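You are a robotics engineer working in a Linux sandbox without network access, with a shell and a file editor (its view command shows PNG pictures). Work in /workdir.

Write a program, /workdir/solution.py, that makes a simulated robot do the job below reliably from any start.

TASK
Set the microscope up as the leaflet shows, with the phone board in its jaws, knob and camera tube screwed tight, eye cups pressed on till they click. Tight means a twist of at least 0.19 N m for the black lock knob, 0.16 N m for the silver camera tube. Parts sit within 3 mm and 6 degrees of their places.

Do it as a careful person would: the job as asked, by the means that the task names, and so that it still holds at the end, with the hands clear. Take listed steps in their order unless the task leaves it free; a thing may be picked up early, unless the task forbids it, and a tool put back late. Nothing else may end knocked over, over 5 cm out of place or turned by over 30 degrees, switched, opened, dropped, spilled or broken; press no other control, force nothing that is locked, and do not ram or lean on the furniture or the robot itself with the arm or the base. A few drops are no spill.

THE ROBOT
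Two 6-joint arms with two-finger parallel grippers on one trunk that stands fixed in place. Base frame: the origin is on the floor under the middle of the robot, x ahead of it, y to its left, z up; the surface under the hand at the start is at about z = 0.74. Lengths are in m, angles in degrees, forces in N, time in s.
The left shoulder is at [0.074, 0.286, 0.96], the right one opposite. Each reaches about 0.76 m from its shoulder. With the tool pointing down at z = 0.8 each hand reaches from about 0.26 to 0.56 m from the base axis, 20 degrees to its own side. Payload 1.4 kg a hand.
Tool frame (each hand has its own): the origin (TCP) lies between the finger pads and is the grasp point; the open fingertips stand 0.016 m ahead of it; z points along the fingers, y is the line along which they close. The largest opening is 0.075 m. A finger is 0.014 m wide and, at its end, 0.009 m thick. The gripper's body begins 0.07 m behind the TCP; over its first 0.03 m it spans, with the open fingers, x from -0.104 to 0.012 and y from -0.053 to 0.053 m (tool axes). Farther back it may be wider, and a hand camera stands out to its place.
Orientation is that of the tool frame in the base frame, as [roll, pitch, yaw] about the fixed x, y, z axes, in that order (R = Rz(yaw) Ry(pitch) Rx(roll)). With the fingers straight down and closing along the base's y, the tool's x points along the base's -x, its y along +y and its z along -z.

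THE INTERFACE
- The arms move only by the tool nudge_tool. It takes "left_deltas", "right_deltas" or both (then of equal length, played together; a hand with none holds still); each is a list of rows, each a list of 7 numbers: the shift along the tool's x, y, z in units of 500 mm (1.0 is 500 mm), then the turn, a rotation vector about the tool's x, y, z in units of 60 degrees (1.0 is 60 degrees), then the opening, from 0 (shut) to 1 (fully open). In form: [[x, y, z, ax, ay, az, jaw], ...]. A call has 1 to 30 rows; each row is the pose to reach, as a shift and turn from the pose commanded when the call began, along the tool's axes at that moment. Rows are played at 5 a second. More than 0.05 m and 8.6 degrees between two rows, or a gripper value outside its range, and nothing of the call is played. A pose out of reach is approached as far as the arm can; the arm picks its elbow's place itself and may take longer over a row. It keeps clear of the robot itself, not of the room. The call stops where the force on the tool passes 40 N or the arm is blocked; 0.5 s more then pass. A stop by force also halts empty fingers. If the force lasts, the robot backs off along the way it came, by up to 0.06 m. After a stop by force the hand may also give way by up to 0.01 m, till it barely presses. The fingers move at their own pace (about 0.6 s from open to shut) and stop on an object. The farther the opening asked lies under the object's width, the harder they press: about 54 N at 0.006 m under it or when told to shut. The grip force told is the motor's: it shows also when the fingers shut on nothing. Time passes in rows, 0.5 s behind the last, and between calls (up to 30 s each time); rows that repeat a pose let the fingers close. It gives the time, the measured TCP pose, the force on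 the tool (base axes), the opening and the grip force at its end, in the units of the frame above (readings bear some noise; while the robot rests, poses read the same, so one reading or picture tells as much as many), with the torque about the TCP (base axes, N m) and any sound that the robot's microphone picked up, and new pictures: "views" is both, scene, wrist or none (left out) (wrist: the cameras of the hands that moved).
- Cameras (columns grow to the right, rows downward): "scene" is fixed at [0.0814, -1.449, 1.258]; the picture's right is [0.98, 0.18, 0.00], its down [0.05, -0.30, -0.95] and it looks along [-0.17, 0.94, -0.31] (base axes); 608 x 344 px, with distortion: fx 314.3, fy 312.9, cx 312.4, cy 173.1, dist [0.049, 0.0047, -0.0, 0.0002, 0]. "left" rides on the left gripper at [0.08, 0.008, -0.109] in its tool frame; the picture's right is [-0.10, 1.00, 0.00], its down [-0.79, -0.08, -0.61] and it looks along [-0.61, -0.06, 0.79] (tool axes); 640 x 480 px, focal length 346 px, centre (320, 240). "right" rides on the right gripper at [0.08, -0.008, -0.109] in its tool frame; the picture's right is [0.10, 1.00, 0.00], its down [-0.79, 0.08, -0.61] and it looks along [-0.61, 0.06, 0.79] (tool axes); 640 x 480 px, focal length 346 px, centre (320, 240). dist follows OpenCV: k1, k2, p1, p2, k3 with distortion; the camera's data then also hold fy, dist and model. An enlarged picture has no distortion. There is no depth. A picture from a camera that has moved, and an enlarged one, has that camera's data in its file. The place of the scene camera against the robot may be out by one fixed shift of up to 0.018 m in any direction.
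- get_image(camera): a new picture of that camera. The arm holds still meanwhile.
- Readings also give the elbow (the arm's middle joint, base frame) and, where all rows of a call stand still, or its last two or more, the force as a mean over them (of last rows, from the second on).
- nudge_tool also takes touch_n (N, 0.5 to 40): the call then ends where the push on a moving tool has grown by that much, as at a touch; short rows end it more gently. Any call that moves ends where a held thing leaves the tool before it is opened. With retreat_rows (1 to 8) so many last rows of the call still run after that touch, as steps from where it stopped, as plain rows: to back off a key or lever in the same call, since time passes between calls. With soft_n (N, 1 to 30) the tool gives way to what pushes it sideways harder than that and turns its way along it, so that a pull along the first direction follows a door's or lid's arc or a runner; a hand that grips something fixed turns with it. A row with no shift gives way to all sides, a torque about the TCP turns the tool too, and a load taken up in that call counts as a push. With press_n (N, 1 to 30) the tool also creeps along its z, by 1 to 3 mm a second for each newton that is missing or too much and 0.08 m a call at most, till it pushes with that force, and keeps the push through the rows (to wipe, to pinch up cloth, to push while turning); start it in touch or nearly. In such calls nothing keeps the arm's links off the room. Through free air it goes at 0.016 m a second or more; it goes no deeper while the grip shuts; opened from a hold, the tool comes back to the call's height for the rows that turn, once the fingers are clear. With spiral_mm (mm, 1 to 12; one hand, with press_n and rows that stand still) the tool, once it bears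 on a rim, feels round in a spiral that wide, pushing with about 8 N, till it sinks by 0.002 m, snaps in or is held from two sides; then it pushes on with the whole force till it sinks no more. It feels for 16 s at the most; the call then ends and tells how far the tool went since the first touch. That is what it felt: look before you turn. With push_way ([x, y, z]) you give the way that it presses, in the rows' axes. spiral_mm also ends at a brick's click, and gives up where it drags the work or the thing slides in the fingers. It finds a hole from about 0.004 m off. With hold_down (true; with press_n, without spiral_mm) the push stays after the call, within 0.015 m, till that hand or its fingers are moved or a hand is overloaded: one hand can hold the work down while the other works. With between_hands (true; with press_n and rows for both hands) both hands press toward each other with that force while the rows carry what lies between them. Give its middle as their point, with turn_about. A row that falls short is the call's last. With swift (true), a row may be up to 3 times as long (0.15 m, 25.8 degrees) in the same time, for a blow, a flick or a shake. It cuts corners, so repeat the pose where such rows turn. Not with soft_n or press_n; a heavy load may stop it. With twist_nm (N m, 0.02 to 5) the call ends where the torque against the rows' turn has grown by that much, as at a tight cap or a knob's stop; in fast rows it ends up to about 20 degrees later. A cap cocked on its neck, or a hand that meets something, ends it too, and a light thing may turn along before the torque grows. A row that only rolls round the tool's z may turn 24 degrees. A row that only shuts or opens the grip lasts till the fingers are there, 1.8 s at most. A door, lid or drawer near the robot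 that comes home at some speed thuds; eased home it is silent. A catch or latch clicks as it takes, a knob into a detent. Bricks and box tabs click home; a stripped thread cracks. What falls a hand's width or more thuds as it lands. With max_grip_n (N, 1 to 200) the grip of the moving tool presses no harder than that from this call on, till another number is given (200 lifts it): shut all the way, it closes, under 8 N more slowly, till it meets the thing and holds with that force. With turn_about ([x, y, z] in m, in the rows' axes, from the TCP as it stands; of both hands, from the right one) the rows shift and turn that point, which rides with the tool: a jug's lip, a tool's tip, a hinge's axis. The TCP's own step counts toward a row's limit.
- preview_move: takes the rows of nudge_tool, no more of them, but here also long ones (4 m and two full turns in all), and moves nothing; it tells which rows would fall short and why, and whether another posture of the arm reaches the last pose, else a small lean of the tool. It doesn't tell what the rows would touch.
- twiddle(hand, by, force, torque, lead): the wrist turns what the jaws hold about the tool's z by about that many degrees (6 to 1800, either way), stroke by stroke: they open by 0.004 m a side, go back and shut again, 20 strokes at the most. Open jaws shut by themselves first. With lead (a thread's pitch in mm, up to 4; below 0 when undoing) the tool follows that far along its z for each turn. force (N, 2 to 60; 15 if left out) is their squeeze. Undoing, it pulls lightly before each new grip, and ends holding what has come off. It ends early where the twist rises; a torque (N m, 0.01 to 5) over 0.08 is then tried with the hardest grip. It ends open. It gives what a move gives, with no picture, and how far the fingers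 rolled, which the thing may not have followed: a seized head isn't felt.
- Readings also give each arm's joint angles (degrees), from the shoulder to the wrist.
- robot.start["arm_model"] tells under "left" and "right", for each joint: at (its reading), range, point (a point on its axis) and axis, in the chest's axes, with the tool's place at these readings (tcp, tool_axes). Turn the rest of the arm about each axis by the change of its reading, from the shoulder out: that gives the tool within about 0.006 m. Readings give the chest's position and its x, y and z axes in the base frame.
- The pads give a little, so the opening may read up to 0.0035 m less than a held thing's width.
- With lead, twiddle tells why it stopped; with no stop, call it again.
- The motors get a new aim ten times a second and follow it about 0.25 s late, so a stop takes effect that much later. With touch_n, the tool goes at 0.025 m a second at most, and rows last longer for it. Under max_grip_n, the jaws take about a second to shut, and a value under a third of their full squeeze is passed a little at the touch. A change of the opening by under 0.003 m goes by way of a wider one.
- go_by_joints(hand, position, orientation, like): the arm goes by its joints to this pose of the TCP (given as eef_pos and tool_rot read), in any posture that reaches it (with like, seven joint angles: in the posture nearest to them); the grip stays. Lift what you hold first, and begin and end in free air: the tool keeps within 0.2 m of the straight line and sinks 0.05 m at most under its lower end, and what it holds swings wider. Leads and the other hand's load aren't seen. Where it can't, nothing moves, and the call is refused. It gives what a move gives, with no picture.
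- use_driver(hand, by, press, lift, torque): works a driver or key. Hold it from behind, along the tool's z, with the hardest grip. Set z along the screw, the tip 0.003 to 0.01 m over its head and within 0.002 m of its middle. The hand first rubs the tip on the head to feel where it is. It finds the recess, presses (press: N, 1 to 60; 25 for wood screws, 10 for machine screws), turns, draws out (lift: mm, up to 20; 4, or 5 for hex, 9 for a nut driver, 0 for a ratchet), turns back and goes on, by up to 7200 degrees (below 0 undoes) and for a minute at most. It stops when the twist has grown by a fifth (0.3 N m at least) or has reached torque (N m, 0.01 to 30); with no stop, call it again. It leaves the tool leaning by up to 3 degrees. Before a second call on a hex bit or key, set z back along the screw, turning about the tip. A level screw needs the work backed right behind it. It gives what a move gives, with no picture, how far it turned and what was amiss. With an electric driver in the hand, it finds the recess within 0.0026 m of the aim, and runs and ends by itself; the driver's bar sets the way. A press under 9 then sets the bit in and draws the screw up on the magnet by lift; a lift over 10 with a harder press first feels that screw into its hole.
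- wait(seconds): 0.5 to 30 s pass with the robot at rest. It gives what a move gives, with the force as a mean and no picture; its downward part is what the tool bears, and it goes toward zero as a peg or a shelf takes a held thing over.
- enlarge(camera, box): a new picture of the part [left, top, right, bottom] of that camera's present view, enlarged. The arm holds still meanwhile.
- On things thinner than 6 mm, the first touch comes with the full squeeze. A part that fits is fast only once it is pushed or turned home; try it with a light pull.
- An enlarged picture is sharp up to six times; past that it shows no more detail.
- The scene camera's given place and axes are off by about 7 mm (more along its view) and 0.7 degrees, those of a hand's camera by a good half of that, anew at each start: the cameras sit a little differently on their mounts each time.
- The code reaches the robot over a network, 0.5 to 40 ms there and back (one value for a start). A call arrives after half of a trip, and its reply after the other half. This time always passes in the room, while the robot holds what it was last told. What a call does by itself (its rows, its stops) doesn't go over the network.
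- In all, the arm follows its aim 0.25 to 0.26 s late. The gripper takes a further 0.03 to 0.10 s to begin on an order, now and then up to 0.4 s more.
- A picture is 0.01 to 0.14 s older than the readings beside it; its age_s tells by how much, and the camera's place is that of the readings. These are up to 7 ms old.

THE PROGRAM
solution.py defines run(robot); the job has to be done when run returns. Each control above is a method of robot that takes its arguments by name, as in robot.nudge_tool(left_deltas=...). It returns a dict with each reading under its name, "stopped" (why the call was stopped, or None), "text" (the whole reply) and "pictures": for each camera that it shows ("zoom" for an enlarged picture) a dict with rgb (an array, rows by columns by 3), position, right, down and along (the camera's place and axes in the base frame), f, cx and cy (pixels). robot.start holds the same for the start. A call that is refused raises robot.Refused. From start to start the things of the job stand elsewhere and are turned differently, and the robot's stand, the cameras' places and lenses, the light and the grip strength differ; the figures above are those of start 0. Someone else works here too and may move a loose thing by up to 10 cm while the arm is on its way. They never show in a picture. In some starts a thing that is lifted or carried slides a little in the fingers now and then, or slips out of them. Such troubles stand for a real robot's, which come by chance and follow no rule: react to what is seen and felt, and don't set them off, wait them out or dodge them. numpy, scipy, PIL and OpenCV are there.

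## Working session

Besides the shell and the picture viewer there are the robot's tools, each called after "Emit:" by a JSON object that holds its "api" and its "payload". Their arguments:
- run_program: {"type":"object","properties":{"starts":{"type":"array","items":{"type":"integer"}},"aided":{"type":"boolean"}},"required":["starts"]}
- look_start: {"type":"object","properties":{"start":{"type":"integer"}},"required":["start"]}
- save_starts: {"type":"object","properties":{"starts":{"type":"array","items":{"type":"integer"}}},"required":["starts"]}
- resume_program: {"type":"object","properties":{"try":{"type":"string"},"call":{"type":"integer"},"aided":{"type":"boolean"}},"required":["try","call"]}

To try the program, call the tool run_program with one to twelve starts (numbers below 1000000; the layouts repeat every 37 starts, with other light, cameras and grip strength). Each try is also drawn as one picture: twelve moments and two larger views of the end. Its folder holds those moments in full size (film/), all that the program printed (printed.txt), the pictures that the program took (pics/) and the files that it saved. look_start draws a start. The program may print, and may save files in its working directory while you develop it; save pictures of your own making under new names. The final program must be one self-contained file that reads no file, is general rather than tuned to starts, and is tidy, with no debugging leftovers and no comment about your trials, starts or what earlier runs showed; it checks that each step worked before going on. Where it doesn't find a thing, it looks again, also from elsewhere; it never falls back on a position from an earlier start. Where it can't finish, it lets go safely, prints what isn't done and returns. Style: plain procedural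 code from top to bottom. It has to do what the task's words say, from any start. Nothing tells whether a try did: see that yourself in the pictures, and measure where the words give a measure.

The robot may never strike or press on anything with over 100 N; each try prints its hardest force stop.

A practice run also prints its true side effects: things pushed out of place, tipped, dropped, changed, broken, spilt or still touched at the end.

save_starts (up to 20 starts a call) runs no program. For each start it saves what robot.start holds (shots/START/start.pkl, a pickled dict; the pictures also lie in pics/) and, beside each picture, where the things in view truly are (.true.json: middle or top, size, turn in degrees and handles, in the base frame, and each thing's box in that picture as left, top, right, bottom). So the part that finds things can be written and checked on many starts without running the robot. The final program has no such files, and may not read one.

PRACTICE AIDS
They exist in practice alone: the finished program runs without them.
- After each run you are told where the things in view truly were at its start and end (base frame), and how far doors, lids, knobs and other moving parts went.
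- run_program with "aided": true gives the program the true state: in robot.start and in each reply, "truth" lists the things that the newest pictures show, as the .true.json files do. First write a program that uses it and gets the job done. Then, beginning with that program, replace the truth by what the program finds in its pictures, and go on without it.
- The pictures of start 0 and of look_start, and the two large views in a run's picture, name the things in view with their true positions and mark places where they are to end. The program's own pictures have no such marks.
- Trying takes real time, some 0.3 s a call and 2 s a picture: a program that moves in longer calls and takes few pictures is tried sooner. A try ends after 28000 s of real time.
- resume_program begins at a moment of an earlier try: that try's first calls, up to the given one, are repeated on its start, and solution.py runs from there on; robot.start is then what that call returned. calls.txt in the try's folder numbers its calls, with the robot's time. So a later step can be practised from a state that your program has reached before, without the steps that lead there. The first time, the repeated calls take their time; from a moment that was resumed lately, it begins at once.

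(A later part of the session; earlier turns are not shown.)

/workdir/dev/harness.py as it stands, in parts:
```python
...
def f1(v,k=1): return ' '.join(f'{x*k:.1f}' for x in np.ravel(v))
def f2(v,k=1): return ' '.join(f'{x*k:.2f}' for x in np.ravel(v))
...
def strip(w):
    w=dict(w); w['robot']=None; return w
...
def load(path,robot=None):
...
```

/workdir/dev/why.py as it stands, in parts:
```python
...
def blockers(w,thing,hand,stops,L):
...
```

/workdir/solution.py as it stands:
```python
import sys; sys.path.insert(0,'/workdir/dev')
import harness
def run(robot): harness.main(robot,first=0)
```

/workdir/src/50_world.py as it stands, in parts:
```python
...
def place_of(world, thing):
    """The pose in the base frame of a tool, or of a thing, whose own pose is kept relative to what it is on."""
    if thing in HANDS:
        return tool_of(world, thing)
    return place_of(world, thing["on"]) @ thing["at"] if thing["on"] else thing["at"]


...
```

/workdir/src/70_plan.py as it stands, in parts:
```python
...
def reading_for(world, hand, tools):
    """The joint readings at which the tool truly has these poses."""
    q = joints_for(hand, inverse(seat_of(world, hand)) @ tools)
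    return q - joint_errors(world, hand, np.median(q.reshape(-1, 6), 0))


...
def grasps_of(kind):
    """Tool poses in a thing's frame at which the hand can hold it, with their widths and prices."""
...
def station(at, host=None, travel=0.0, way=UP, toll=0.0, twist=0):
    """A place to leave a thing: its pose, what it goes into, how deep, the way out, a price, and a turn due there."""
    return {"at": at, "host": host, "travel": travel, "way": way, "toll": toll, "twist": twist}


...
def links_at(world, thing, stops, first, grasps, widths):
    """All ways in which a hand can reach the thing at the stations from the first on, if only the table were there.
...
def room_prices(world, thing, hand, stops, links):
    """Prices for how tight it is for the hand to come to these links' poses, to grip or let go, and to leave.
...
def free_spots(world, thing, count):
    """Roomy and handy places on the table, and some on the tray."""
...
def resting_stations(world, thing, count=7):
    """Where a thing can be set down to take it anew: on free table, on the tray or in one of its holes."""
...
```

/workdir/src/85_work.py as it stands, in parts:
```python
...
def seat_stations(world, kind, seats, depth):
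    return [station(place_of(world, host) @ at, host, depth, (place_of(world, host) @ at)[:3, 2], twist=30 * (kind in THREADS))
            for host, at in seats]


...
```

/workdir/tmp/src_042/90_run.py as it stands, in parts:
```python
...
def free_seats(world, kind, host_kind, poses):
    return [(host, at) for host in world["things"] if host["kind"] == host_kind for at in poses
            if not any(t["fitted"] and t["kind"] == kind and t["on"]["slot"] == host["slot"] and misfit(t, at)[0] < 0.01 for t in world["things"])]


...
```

```bash
cd /workdir; python dev/why.py 16:f3 1:f3 1:f6 14:f1 14:f2; python dev/top.py 16:f3:.22,0 1:f3:.66,.09 1:f6:.58,-.48 14:f1:.25,.06 14:f2:.27,-.52; cat src/10_math.py | sed -n 95,164p
```

```text
lamp 191.2 -11.9 748.5 tilt 92.6 yaw 147.1 base 400.5 -127.9 82.3
  stop 0 left 2123 trunk:1321 trunk+tray:453 trunk+table:243 lim+trunk:14 trunk+table+tray:89 lim+trunk+table:3
  stop 0 right 2921 trunk:1835 trunk+tray:647 trunk+table:242 lim+trunk:24 trunk+table+tray:122 trunk+base+tray:17
  stop 1 left 45 ok:10 trunk:3 trunk+camera:29 trunk+table+camera:2 trunk+base+camera:1
  stop 1 right 193 ok:86 trunk:3 lim:3 eyepiece:3 jaw:1 body+eyepiece:30
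lamp 713.7 87.8 748.5 tilt 89.8 yaw -123.8 base 484.8 -196.9 -90.5
  stop 1 right 152 ok:77 body:33 base:9 base+lamp:4 lim+body:2 table+base:2
arm 454.5 -485.5 764.5 tilt 0.1 yaw -78.0 base 484.8 -196.9 -90.5
  stop 0 right 1840 ok:193 body:1240 lim:62 lamp+body:233 lim+body:95 base+lamp+body:11
  stop 1 left 10 ok:7 lim:3
  stop 1 right 62 ok:3 lim:59
jaw 235.3 67.0 749.6 tilt 88.8 yaw 63.8 base 419.0 -192.6 -121.9
  stop 0 left 2826 tray:628 trunk+tray:2150 table+tray:11 trunk+table+tray:37
  stop 0 right 2313 tray:352 trunk+tray:1656 lim+tray:235 trunk+table+tray:43 lim+trunk+tray:24 lim+table+tray:3
  stop 1 left 76 ok:2 plate:20 lim:9 tray:3 tray+plate:7 lim+plate:7
  stop 1 right 212 ok:56 plate:83 base:6 lim:5 base+plate:39 lim+plate:5
board 263.9 -556.3 753.8 tilt 0.3 yaw -67.1 base 419.0 -192.6 -121.9
  stop 0 right 4035 ok:1545 stand:1722 trunk:157 table:28 body:1 lim:1
  stop 1 left 20 ok:2 tray:2 tray+plate:4 lim+plate+jaw:3 base+tray+plate+jaw:5 table+tray+plate+jaw:1
  stop 1 right 64 ok:18 plate:17 jaw:11 plate+jaw:12 table+plate:1 lim+plate+jaw:4


def heading(m):
    return np.degrees(np.arctan2(m[1, 0], m[0, 0]))


def shoulder_of(hand):
    return shift(0.06, 0.3 * SIDE[hand], 0.96)


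def link_frames(hand, q):
    """The frames of the six links and of the tool, for one or many sets of joint angles."""
    s, q = SIDE[hand], np.moveaxis(np.asarray(q, float), -1, 0)
    steps = (shoulder_of(hand) @ turn("z", -s * q[0]),
             shift(0.02) @ turn("y", q[1]),
             shift(z=UPPER_ARM) @ turn("y", q[2] - 90),
             shift(*FOREARM) @ turn("y", q[3]),
             shift(WRIST_LINK) @ turn("z", s * (q[4] - 90)),
             turn("x", -s * q[5]),
             shift(*WRIST_TO_TCP) @ turn("y", 90))
    frames = [steps[0]]
    for step in steps[1:]:
        frames.append(frames[-1] @ step)
    return frames


def forward(hand, q):
    return link_frames(hand, q)[-1]


def joint_motions(hand, q):
    """The motion that a radian of each joint gives, as columns in the base frame, and the links' frames."""
    s, f = SIDE[hand], np.array(link_frames(hand, q))
    axes = np.array([-s * f[0, :3, 2], f[1, :3, 1], f[2, :3, 1], f[3, :3, 1], s * f[4, :3, 2], -s * f[5, :3, 0]])
    return np.c_[np.cross(f[:6, :3, 3], axes), axes].T, f


def weight_torques(hand, q, load=NO_LOAD):
    """The torques (N m) that the arm's own weight and a load (kg, and its centre in the tool's frame) put on the joints."""
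    motions, f = joint_motions(hand, q)
    masses = ((1, 1.4, f[1:3, :3, 3].mean(0)), (2, 1.0, f[2:4, :3, 3].mean(0)), (3, 0.5, f[4, :3, 3]),
              (5, 0.9, apply(f[6], [-0.04, 0, -0.1])), (5, load[0], apply(f[6], load[1:])))
    return sum((np.arange(6) <= last) * (np.r_[-UP, np.cross(at, -UP)] @ motions) * 9.81 * kg for last, kg, at in masses)


def joints_for(hand, tools):
    """Joint angles for one or many tool poses; a pose out of reach gives a straight elbow."""
    s = SIDE[hand]
    rot = tools[..., :3, :3]
    wrist = tools[..., :3, 3] + rot @ [WRIST_TO_TCP[2], 0, -WRIST_TO_TCP[0]] - shoulder_of(hand)[:3, 3]
    swing = np.arctan2(wrist[..., 1], wrist[..., 0])
    cos, sin = np.cos(swing)[..., None], np.sin(swing)[..., None]
    out = cos * rot[..., 0, :] + sin * rot[..., 1, :]
    across = cos * rot[..., 1, :] - sin * rot[..., 0, :]
    yaw = np.arcsin(np.clip(across[..., 2], -1, 1))
    pitch = (np.arctan2(-rot[..., 2, 2], out[..., 2]) + np.pi / 2) % (2 * np.pi) - np.pi / 2
    roll = np.arctan2(across[..., 0], across[..., 1])
    r = np.hypot(wrist[..., 0], wrist[..., 1]) - 0.02 - WRIST_LINK * np.cos(pitch)
    h = wrist[..., 2] + WRIST_LINK * np.sin(pitch)
    d, a, b = np.maximum(np.hypot(r, h), 1e-3), UPPER_ARM, norm(FOREARM)
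    bend = np.arccos(np.clip((d * d - a * a - b * b) / (2 * a * b), -1, 1))
    shoulder = np.arctan2(r, h) - np.arccos(np.clip((a * a + d * d - b * b) / (2 * a * d), -1, 1))
    elbow = bend + np.arctan2(FOREARM[2], FOREARM[0])
    return np.degrees(np.stack([-s * swing, shoulder, elbow, pitch - shoulder - elbow + np.pi / 2,
                                np.pi / 2 + s * yaw, -s * roll], -1))


def slack_of(q):
    """How many degrees joint angles keep from the arm's limits and from its stretched postures."""
    return np.minimum(q - JOINT_LOW, JOINT_HIGH - q).min(-1)
```

View /workdir/tmp/a.png

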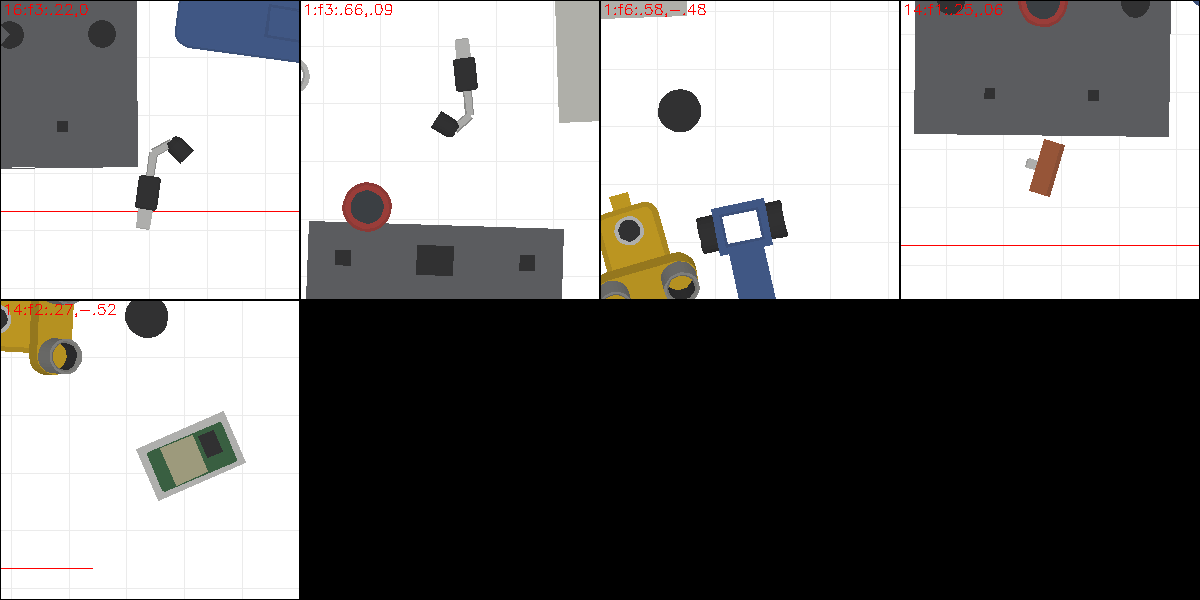

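```bash
cd /workdir; cat src/35_kinds.py | cut -c1-200; sed -n 1,30p src/10_math.py; cat tmp/simB.txt | tail -2
```

```text
# The tray's holes: the kinds that can stand in each, its place, its half sizes and how high such a thing's foot is.
TRAY_HOLES = [(("column",), (0, 85), (15.4, 12.4), 5)] + [(("lamp",), (x, 85), (6.4, 6.4), 5) for x in (-80, 80)] + \
    [(("eyepiece", "camera"), (x, 0), (11.9, 0), 5) for x in (-80, 0, 80)] + \
    [(("jaw",), (x, -80), (4.3, 4.3), 12) for x in (-45, 45)]
STAND_HEIGHT = 12


def tray_pieces():
    return [block(110, 115, 0, 21, "foam")] + \
        [patch(*half, 21, "black", mm(*at), sides=0 if half[1] else 16) for _, at, half, _ in TRAY_HOLES]


# How dark the leaflet's panels are, row by row from the top, in squares of 15 mm.
LEAFLET_INK = """
    0101331112201430012100101110 0000111011101100001000010110 0013101110132201232011100210
    0489524441356425552145202320 0366213322433443242244114541 0000110001123233332100012321
    1101641134201641034201231142 0000110231000013210000010110 1043012631043005720021002510
    1066013531032003530022401420 1233024541133014442445523451 2444222321134111211454424431
    1401442133001340001124554100 0100110011002884000019999200 0133212220000894000018999200
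    0045412352002797100008999200 0035511553016786100008899200 1124421443111231111113333111"""
SHEET = turn("x", 60.5) @ mm(0, 156)


def leaflet_pieces():
    return [filling(block(210, 150, -4, 0, "white", SHEET), block(215, 156, -130, 4, "white", SHEET))]


def carton_pieces():
    return [block(150, 90, 0, 170, "card"), patch(125, 55, 90, "white", mm(8, 0, 85) @ turn("x", 90))]


def box_pieces():
    return [filling(block(55, 65, 0, 70, "slate", bevel=2, corner=5, steps=2), block(66, 76, 0, 80, "slate")),
            block(42, 30, 70, 71, "white", mm(0, -60))]


def stand_pieces():
    return [block(41, 24, 0, 4, "silver"), block(25, 7, 4, STAND_HEIGHT, "silver")]


# For each kind: its pieces, into how many turns about its own z it looks the same, and its mass in kg.
ROUND = 24
KINDS = {
    "base": (base_pieces, 1, 1.5), "tray": (tray_pieces, 1, 0), "leaflet": (leaflet_pieces, 1, 0),
    "carton": (carton_pieces, 1, 0), "box": (box_pieces, 1, 0), "stand": (stand_pieces, 2, 0),
    "plate": (plate_pieces, 2, 0.07), "jaw": (jaw_pieces, 1, 0.02), "board": (board_pieces, 1, 0.01),
    "lamp": (lamp_pieces, 1, 0.04), "column": (column_pieces, 2, 0.24), "sleeve": (sleeve_pieces, 2, 0.09),
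    "arm": (arm_pieces, 1, 0.25), "knob": (knob_pieces, ROUND, 0.03), "body": (body_pieces, 1, 0.64),
    "tube": (tube_pieces, ROUND, 0.03), "camera": (camera_pieces, ROUND, 0.06),
    "eyepiece": (eyepiece_pieces, ROUND, 0.04), "cup": (cup_pieces, ROUND, 0.01),
}
BYSTANDERS = ("leaflet", "carton", "box")
LANDMARKS = set(KINDS) - {"stand", *BYSTANDERS}
TOP_HEAVY = ("jaw", "lamp")
PALE = ("plate", "column")
PAIRS = ("jaw", "lamp", "eyepiece", "cup")


@functools.cache
def shape_of(kind):
    return build(KINDS[kind][0]())


@functools.cache
def fingers_at(tenths):
    return build(finger_pieces(tenths * MM / 10))


@functools.cache
def palm_shape():
    return build(palm_pieces())


@functools.cache
def trunk_shape():
    return build([block(162, 440, 800, 840, "hand")])


def likenesses(kind):
    """The turns about its own z that leave a thing looking the same."""
    return turn("z", np.arange(KINDS[kind][1]) * 360 / KINDS[kind][1])


@functools.cache
def rest_poses(kind):
    """The ways in which a thing can lie on a flat surface, upright first, and by how many degrees each stands a tip."""
    shape, centre = shape_of(kind), shape_of(kind)["centre"]
    planes = np.unique(ConvexHull(shape["points"]).equations.round(5), axis=0)
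    heights = -planes[:, :3] @ centre - planes[:, 3]
    downs, rests, firmness = [], [], []
    for k in np.argsort(planes[:, 2] + heights * 1e-3):
        down = unit(planes[k, :3])
        others = planes[angle_between(planes[:, :3], down) > 0.5]
        slants = np.sin(np.radians(angle_between(others[:, :3], down)))
        margin = (-(others[:, :3] @ (centre + down * heights[k]) + others[:, 3]) / np.maximum(slants, 1e-6)).min()
        if margin > -1e-5 and all(angle_between(likenesses(kind)[:, :3, :3] @ down, old).min() > 12 for old in downs):
            downs.append(down)
            axis = np.cross(down, -UP)
            lying = turn(axis if norm(axis) > 1e-4 else "x", angle_between(down, -UP))
            middle = apply(lying, shape["middle"])
            rests.append(shift(-middle[0], -middle[1], -apply(lying, shape["points"])[:, 2].min()) @ lying)
            firmness.append(np.degrees(np.arctan2(margin, heights[k])))
    return rests, firmness
import functools
import itertools

import cv2
import numpy as np
from scipy.spatial import ConvexHull
from scipy.spatial.transform import Rotation

# ----------------------------------------------------------------------------------------------
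# Poses (4 x 4 matrices, metres) and the arms' kinematics (degrees)
# ----------------------------------------------------------------------------------------------

MM = 0.001
TABLE = 0.74
UP = np.array([0.0, 0.0, 1.0])
HANDS = ("left", "right")
SIDE = {"left": 1, "right": -1}
JOINT_LOW = np.array([-100.0, -87.8, 26.0, -87.8, 17.0, -117.8])
JOINT_HIGH = np.array([100.0, 117.8, 174.8, 87.8, 163.0, 117.8])
UPPER_ARM, FOREARM, WRIST_LINK = 0.264, np.array([0.245, 0.0, 0.06]), 0.074
WRIST_TO_TCP = np.array([0.1663, 0.0, -0.044])
NO_LOAD = (0.0, 0.0, 0.0, 0.0)


def norm(v):
    return np.sqrt(np.einsum("...i,...i", v, v))


def unit(v):
    v = np.asarray(v, float)
15 67s rows 2939 calls 245: plate [skew 13.6]; board [skew 5.2]; lamp+3 21s [skew 1.6]; cup+1 11s
17 88s rows 3374 calls 267: lamp+4 39s [skew 5.8, ASIDE camera]; column+1 9s [ASIDE sleeve, skew 14.8]; sleeve+1; arm+1
```

```bash
cd /workdir; cat > tmp/t60.py <<'E'
import sys; sys.path.insert(0,'/workdir/dev')
from harness import *
from why import blockers
s,i=sys.argv[1].split(':'); w=load(f'/workdir/tmp/dry{s}_{i}.pkl')[1]; step=STEPS[int(i.strip('f'))]
kind=step[0]; goals=seat_stations(w,kind,free_seats(w,*step[:3]),step[3]*MM)
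thing=[t for t in w['things'] if t['kind']==kind and not t['fitted']][0]
g,wd,gp=grasps_of(kind); stops=[station(place_of(w,thing),travel=thing['sunk'])]+goals+resting_stations(w,thing)
print(len(stops),[f1(x,1e3) for x in free_spots(w,thing,7)])
L=np.concatenate(links_at(w,thing,stops,0,g,wd))
for h,hand in enumerate(HANDS):
    l=L[(L['stop']==1)&(L['hand']==h)]
    if not len(l): continue
    p=room_prices(w,thing,hand,stops,l)
    for x,pp in zip(l[p<NEVER],p[p<NEVER]):
        o=L[(L['hand']==h)&(L['grasp']==x['grasp'])&(L['stop']!=1)]
        print(hand,x['grasp'],f1(g[x['grasp']][:3,3],1e3),'z',f2(g[x['grasp']][:3,2]),'x',f2(g[x['grasp']][:3,0]),f1(x['price']),f1(pp),f1(reading_for(w,hand,x['tool'])),len(o),len(o) and blockers(w,thing,hand,stops,o)[:4])
E
python tmp/t60.py 1:f6; python tmp/t60.py 14:f2 | head -12
```

```text
80 ['380.0 468.1 740.0', '500.0 -551.9 740.0', '440.0 -491.9 740.0', '380.0 -371.9 740.0', '380.0 318.1 740.0', '575.0 318.1 740.0', '455.0 438.1 740.0', '439.4 106.6 760.6', '519.4 104.2 760.8']
left 12 -5.0 0.0 38.0 z 1.00 0.00 0.00 x 0.00 0.00 -1.00 1.8 0.1 31.6 82.8 34.6 -25.1 34.0 0.2 0 0
left 33 -8.9 0.0 36.8 z 0.99 0.00 0.13 x 0.13 0.00 -0.99 2.1 0.1 30.9 88.6 32.1 -42.4 34.5 12.0 0 0
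left 34 -9.0 0.0 38.0 z 1.00 0.00 0.00 x 0.00 0.00 -1.00 1.7 0.1 31.3 81.5 37.4 -26.5 33.7 0.2 0 0
left 56 -11.4 0.0 36.5 z 0.99 0.00 0.13 x 0.13 0.00 -0.99 1.9 0.1 30.7 87.8 34.0 -43.5 34.3 12.1 0 0
left 57 -11.5 0.0 38.0 z 1.00 0.00 0.00 x 0.00 0.00 -1.00 1.6 0.1 31.1 80.7 39.0 -27.3 33.5 0.2 0 0
left 80 -13.4 0.0 36.2 z 0.99 0.00 0.13 x 0.13 0.00 -0.99 1.8 0.1 30.6 87.2 35.4 -44.3 34.1 12.2 0 0
left 81 -13.5 0.0 38.0 z 1.00 0.00 0.00 x 0.00 0.00 -1.00 1.6 0.1 30.9 80.1 40.1 -28.0 33.3 0.2 0 0
right 244 -0.0 -45.8 15.5 z 0.00 0.87 -0.50 x -0.00 -0.50 -0.87 0.8 0.0 19.5 18.9 131.2 -30.6 104.4 10.1 0 0
right 249 -0.0 -48.0 16.7 z 0.00 0.87 -0.50 x -0.00 -0.50 -0.87 0.8 0.0 19.6 18.3 131.6 -30.4 104.5 10.1 0 0
right 254 -0.0 -49.7 17.7 z 0.00 0.87 -0.50 x -0.00 -0.50 -0.87 0.8 0.0 19.7 17.9 131.9 -30.3 104.5 10.2 0 0
134 ['320.0 389.8 740.0', '380.0 329.8 740.0', '305.0 479.8 740.0', '515.0 344.8 740.0', '290.0 -330.2 740.0', '470.0 -435.2 740.0', '275.0 -420.2 740.0', '336.8 116.5 761.2', '422.8 115.4 761.1', '335.5 16.5 761.0', '421.5 15.4 760.9']
left 161 -11.1 0.0 8.5 z 0.79 0.00 -0.61 x -0.61 0.00 -0.79 0.8 5.5 42.8 75.2 35.9 56.7 37.8 -68.4 24 [('trunk+tray', 6), ('tray+camera', 6), ('tray+column+camera', 4), ('tray+tube', 2)]
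left 209 -12.7 0.0 9.7 z 0.79 0.00 -0.61 x -0.61 0.00 -0.79 0.8 0.9 42.6 75.1 35.9 57.1 37.7 -68.7 24 [('trunk+tray', 6), ('tray+camera', 6), ('tray+column+camera', 4), ('tray+tube', 2)]
right 358 0.3 -0.0 10.2 z -0.26 0.00 -0.97 x 0.97 -0.00 -0.26 0.1 6.0 21.3 28.3 115.4 25.1 79.9 -34.5 23 [('tray+camera', 11), ('tray+column', 5), ('tray+column+camera', 4), ('tray', 3)]
right 359 -0.8 -0.0 10.4 z -0.13 0.00 -0.99 x 0.99 -0.00 -0.13 0.1 6.3 23.5 32.8 107.8 34.1 84.6 -33.0 23 [('tray+camera', 12), ('tray+column+camera', 5), ('tray+column', 4), ('tray', 2)]
right 400 8.0 -0.0 7.2 z -0.87 0.00 -0.50 x 0.50 -0.00 -0.87 0.4 5.4 3.8 26.2 150.4 -40.8 44.0 -33.3 0 0
right 401 7.1 -0.0 8.5 z -0.79 0.00 -0.61 x 0.61 -0.00 -0.79 0.3 5.4 6.9 21.9 146.2 -26.3 50.5 -35.7 23 [('tray+column+camera', 6), ('trunk+tray', 5), ('tray+camera', 5), ('base+tray+plate+jaw', 2)]
right 402 6.1 -0.0 9.6 z -0.71 0.00 -0.71 x 0.71 -0.00 -0.71 0.3 5.3 10.0 20.0 141.2 -14.0 56.9 -36.7 23 [('tray+column+camera', 7), ('trunk+tray', 6), ('tray+camera', 4), ('tray', 3)]
right 403 5.0 -0.0 10.6 z -0.61 0.00 -0.79 x 0.79 -0.00 -0.61 0.2 1.2 13.1 19.9 135.5 -3.0 63.2 -37.0 25 [('tray+column+camera', 5), ('trunk+tray', 4), ('tray', 4), ('tray+camera', 3)]
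right 404 3.7 -0.0 11.5 z -0.50 0.00 -0.87 x 0.87 -0.00 -0.50 0.1 1.0 16.0 21.4 129.3 7.0 69.1 -36.6 26 [('tray+column+camera', 7), ('tray+camera', 6), ('tray+column', 6), ('tray', 5)]
right 405 2.4 -0.0 12.1 z -0.38 0.00 -0.92 x 0.92 -0.00 -0.38 0.1 0.8 18.7 24.1 122.6 16.4 74.7 -35.7 26 [('tray+camera', 8), ('tray+column', 8), ('tray', 5), ('tray+column+camera', 5)]
right 406 1.0 -0.0 12.6 z -0.26 0.00 -0.97 x 0.97 -0.00 -0.26 0.1 0.6 21.2 27.9 115.4 25.5 79.9 -34.5 23 [('tray+camera', 11), ('tray+column', 5), ('tray+column+camera', 4), ('tray', 3)]
```

```bash
cd /workdir; cat src/50_world.py
```

```text
# ----------------------------------------------------------------------------------------------
# The world as believed: one Kalman filter over the arms' errors and the poses of all things
# ----------------------------------------------------------------------------------------------

# An arm's share of the filter: joint offsets, the joints' give under weight, errors of the present posture,
# the camera's seat on its mount and the arm's seat on the trunk. Each thing has six slots, in its own axes.
OFFSET, GIVE, DRIFT, MOUNT, SEAT = (slice(k, k + 6) for k in range(0, 30, 6))
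ARM_SLOTS = 30
DRIFT_SD = np.radians([0.15, 0.12, 0.12, 0.16, 0.22, 0.25])
LAG = np.array([0.33, 0.42, 0.3, 1.0, 0.8, 0.7])  # degrees by which friction makes each unloaded joint trail its aim
ARM_MEAN = np.radians(np.r_[np.zeros(6), 0, 0.05, 0.06, 0.7, 1.1, 1.0, np.zeros(12), 0, 0, 0, 0, -1, 0])
ARM_SD = np.r_[np.radians([2.2] * 6), np.radians([1e-3, 0.06, 0.06, 0.25, 0.3, 0.3]), DRIFT_SD,
               0.0023, 0.0023, 0.005, np.radians([0.3] * 3), 0.006, 0.005, 0.005, np.radians([0.3, 0.5, 1e-3])]


def spread_of(across, up, tilt, spin):
    """A covariance from standard deviations in mm and degrees, about a vertical axis."""
    return np.diag(np.r_[np.array([across, across, up]) * MM, np.radians([tilt, tilt, spin])] ** 2)


def upright_spread(shape, at, *sizes):
    """Such a covariance about a thing's middle, in the thing's own axes."""
    to_own = adjoint(inverse(at) @ pose(None, apply(at, shape["middle"])))
    return to_own @ spread_of(*sizes) @ to_own.T


def tool_read(reading, hand):
    return pose(Rotation.from_euler("xyz", reading[hand + "_tool_rot"], degrees=True).as_matrix(), reading[hand + "_eef_pos"])


def camera_read(picture):
    u, _, v = np.linalg.svd(np.array([picture["right"], picture["down"], picture["along"]]).T)
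    return pose(u @ v, picture["position"])


def new_world(robot):
    kinds = [*KINDS, *PAIRS]
    things = [{"slot": 2 * ARM_SLOTS + 6 * k, "kind": kind, "shape": shape_of(kind), "at": np.eye(4), "on": None,
               "lost": True, "fitted": False, "sunk": 0.0, "score": 0.0, "shoves": 0, "left at": []} for k, kind in enumerate(kinds)]
    world = {"robot": robot, "things": things, "floor": TABLE, "edge": (0.0, 0.0), "right end": 0.0,
             "clicked": False, "leads": [], "dice": np.random.default_rng(0),
             "spread": np.diag(np.r_[ARM_SD, ARM_SD, np.zeros(6 * len(kinds))] ** 2)}
    for k, hand in enumerate(HANDS):
        tool = tool_read(robot.start, hand)
        q = joints_for(hand, tool)
        world[hand] = {"slot": k * ARM_SLOTS, "errors": ARM_MEAN.copy(), "read": q, "aim": q, "jaw": 1.0,
                       "width": robot.start[hand + "_width"], "load": NO_LOAD, "droop": np.zeros(6), "adrift": True, "failures": [], "lag": LAG.copy(),
                       "mount": inverse(tool) @ camera_read(robot.start["pictures"][hand])}
    return world


def slots(owner, part=slice(0, 6)):
    return slice(owner["slot"] + part.start, owner["slot"] + part.stop)


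def joint_errors(world, hand, q):
    """By how many degrees the joints truly stand beyond their readings."""
    arm = world[hand]
    errors = arm["errors"]
    return np.degrees(errors[OFFSET] + errors[DRIFT] + errors[GIVE] * weight_torques(hand, q, arm["load"]))


def true_joints(world, hand):
    return world[hand]["read"] + joint_errors(world, hand, world[hand]["read"])


def seat_of(world, hand):
    """The small motion that takes the arm from where it is built to where it truly is."""
    return shoulder_of(hand) @ from_twist(world[hand]["errors"][SEAT]) @ inverse(shoulder_of(hand))


def tool_of(world, hand):
    return seat_of(world, hand) @ forward(hand, true_joints(world, hand))


def mount_of(world, hand):
    return world[hand]["mount"] @ from_twist(world[hand]["errors"][MOUNT])


def camera_of(world, hand):
    return tool_of(world, hand) @ mount_of(world, hand)


def place_of(world, thing):
    """The pose in the base frame of a tool, or of a thing, whose own pose is kept relative to what it is on."""
    if thing in HANDS:
        return tool_of(world, thing)
    return place_of(world, thing["on"]) @ thing["at"] if thing["on"] else thing["at"]


def motion_of(world, thing):
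    """How a tool or a thing moves, in its own axes, with the filter's values."""
    motion = np.zeros((6, len(world["spread"])))
    if thing in HANDS:
        arm, back = world[thing], inverse(tool_of(world, thing))
        joints = adjoint(back @ seat_of(world, thing)) @ joint_motions(thing, true_joints(world, thing))[0]
        motion[:, slots(arm, SEAT)] = adjoint(back @ shoulder_of(thing))
        motion[:, slots(arm, OFFSET)] = motion[:, slots(arm, DRIFT)] = joints
        motion[:, slots(arm, GIVE)] = joints * weight_torques(thing, arm["read"], arm["load"])
        return motion
    if thing["on"]:
        motion = adjoint(inverse(thing["at"])) @ motion_of(world, thing["on"])
    motion[:, slots(thing)] = np.eye(6)
    return motion


def camera_motion(world, hand):
    motion = adjoint(inverse(mount_of(world, hand))) @ motion_of(world, hand)
    motion[:, slots(world[hand], MOUNT)] = np.eye(6)
    return motion


def present(world, *kinds):
    """The things whose places are known, of all kinds or of these."""
    return [thing for thing in world["things"] if thing["kind"] in (kinds or KINDS) and not any(t["lost"] for t in stack_under(thing))]


def stack_under(thing):
    """A thing, what it is on, and so on down."""
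    return [thing] + (stack_under(thing["on"]) if thing["on"] and thing["on"] not in HANDS else [])


def middle_of(world, thing):
    return apply(place_of(world, thing), thing["shape"]["middle"])


def put_thing(world, thing, at, spread, on=None):
    """Forgets what was known of a thing's pose and begins anew."""
    thing.update(at=at, on=on, lost=False)
    world["spread"][slots(thing)] = world["spread"][:, slots(thing)] = 0
    world["spread"][slots(thing), slots(thing)] = spread


def hand_over(world, thing, on):
    """From now on a thing rides on this hand or thing, or on none, from where it is believed to be."""
    place, motion = place_of(world, thing), motion_of(world, thing)
    thing.update(on=on, at=inverse(place_of(world, on)) @ place if on else place)
    if on:
        motion -= adjoint(inverse(thing["at"])) @ motion_of(world, on)
    world["spread"][slots(thing)] = motion @ world["spread"]
    world["spread"][:, slots(thing)] = world["spread"] @ motion.T


def suppose(world, thing, at, spread):
    """Takes in that a thing must be near this pose, as far as the spread, in the pose's axes, says."""
    motion = np.zeros((6, len(world["spread"])))
    motion[:, slots(thing)] = np.eye(6)
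    before = world["spread"][slots(thing), slots(thing)]
    learn(world, motion, np.linalg.inv(spread), before @ np.linalg.solve(before + spread, to_twist(inverse(thing["at"]) @ at)))


def loosen(world, thing, *sizes):
    """Admits that a thing may have moved by so much."""
    spread = upright_spread(thing["shape"], place_of(world, thing), *sizes)
    world["spread"][slots(thing), slots(thing)] += spread


def note_joints(world, hand, q):
    """Takes over a new reading; the errors of the old posture fade with the distance gone."""
    arm = world[hand]
    gone = np.abs(q - arm["read"])
    kept = np.exp(-gone.max() / 90) * (1 - 0.25 * np.minimum(gone, 1))
    drift = slots(arm, DRIFT)
    arm["read"] = q
    arm["errors"][DRIFT] *= kept
    world["spread"][drift] *= kept[:, None]
    world["spread"][:, drift] *= kept
    world["spread"][drift, drift] += np.diag((1 - kept ** 2) * DRIFT_SD ** 2)


def learn(world, motion, information, moved):
    """The filter's step for a measured small motion, which already allows for what was known before."""
    spread = world["spread"]
    link = spread @ motion.T
    before = motion @ link
    change = link @ np.linalg.solve(before + np.eye(6) * 1e-12, moved)
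    spread -= link @ np.linalg.solve(np.eye(6) + information @ before, information) @ link.T
    world["spread"] = (spread + spread.T) / 2
    for hand in HANDS:
        world[hand]["errors"] += change[slots(world[hand], slice(0, ARM_SLOTS))]
    for thing in world["things"]:
        thing["at"] = thing["at"] @ from_twist(change[slots(thing)])


def scene_of(world, view, things):
    """These things, then the hand that took the picture and the robot's trunk, in the axes of the camera."""
    back, tool = inverse(view["camera"]), inverse(mount_of(world, view["hand"]))
    return [(thing["shape"], back @ place_of(world, thing)) for thing in things] + \
        [(fingers_at(round(view["width"] / MM * 10)), tool), (palm_shape(), tool), (trunk_shape(), back)]


def in_sight(view, shape, at):
    """The radius in pixels at which a thing shows, or 0."""
    middle = apply(at, shape["middle"])
    size = view["f"] * shape["radius"] / max(middle[2], 0.02)
    return size * (middle[2] > 0.02 and in_frame(view, project(view, middle), -size))


def study(world, view, first=(), others=True):
    """Fits the things in a picture one by one and learns from each; gives the fits by the things' slots."""
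    hand, fits = view["hand"], {}
    view["camera"] = camera_of(world, hand)
    things = [t for t in present(world) if in_sight(view, t["shape"], inverse(view["camera"]) @ place_of(world, t))]
    distance = [norm(middle_of(world, t) - view["camera"][:3, 3]) for t in things]
    wanted = [k for k, t in enumerate(things) if t in first]
    rest = [k for k in np.argsort(distance) if others and k not in wanted and distance[k] < 0.5 and
            things[k]["kind"] in LANDMARKS and things[k]["on"] not in HANDS]
    for k in sorted(wanted + rest[:5], key=lambda k: -things[k]["shape"]["radius"]):
        thing, scene = things[k], scene_of(world, view, things)
        motion = motion_of(world, thing) - adjoint(inverse(scene[k][1])) @ camera_motion(world, hand)
        spread = motion @ world["spread"] @ motion.T + np.eye(6) * 1e-12
        fit = match(view, scene, k, spread)
        if others and k in wanted and belied(fit) and thing["on"] not in HANDS:
            wider = match(view, scene, k, 9 * spread)
            if believable(wider) and wider["fit"] > max(0.55, fit["fit"] + 0.1):
                fit, drift = wider, slots(world[hand], DRIFT)
                world["spread"][drift, drift] += np.diag(3 * DRIFT_SD ** 2)
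                loosen(world, thing, *((0.5, 0.5, 0.5, 0.5) if thing["on"] else (5, 0.1, 0.1, 4)))
        fits[thing["slot"]] = fit
        if believable(fit) and (k in wanted or fit["surprise"] < 3.5):
            learn(world, motion, fit["information"], fit["moved"])
            view["camera"] = camera_of(world, hand)
    return fits


def believable(fit):
    return fit is not None and fit["fit"] > 0.45 and fit["surprise"] < 6 and fit["length"] > 50


def belied(fit):
    """Whether enough of a thing's place shows to tell that it is not there."""
    return fit is not None and fit["length"] > 50 and not believable(fit)


def study_fingers(world, view):
    """The fingers in a picture tell where its camera sits on the hand."""
    hand = view["hand"]
    view["camera"] = camera_of(world, hand)
    scene = scene_of(world, view, [])
    motion = np.zeros((6, len(world["spread"])))
    motion[:, slots(world[hand], MOUNT)] = -adjoint(inverse(scene[0][1]))
    fit = match(view, scene, 0, motion @ world["spread"] @ motion.T, 400)
    if believable(fit):
        learn(world, motion, fit["information"], fit["moved"])
    return fit
```

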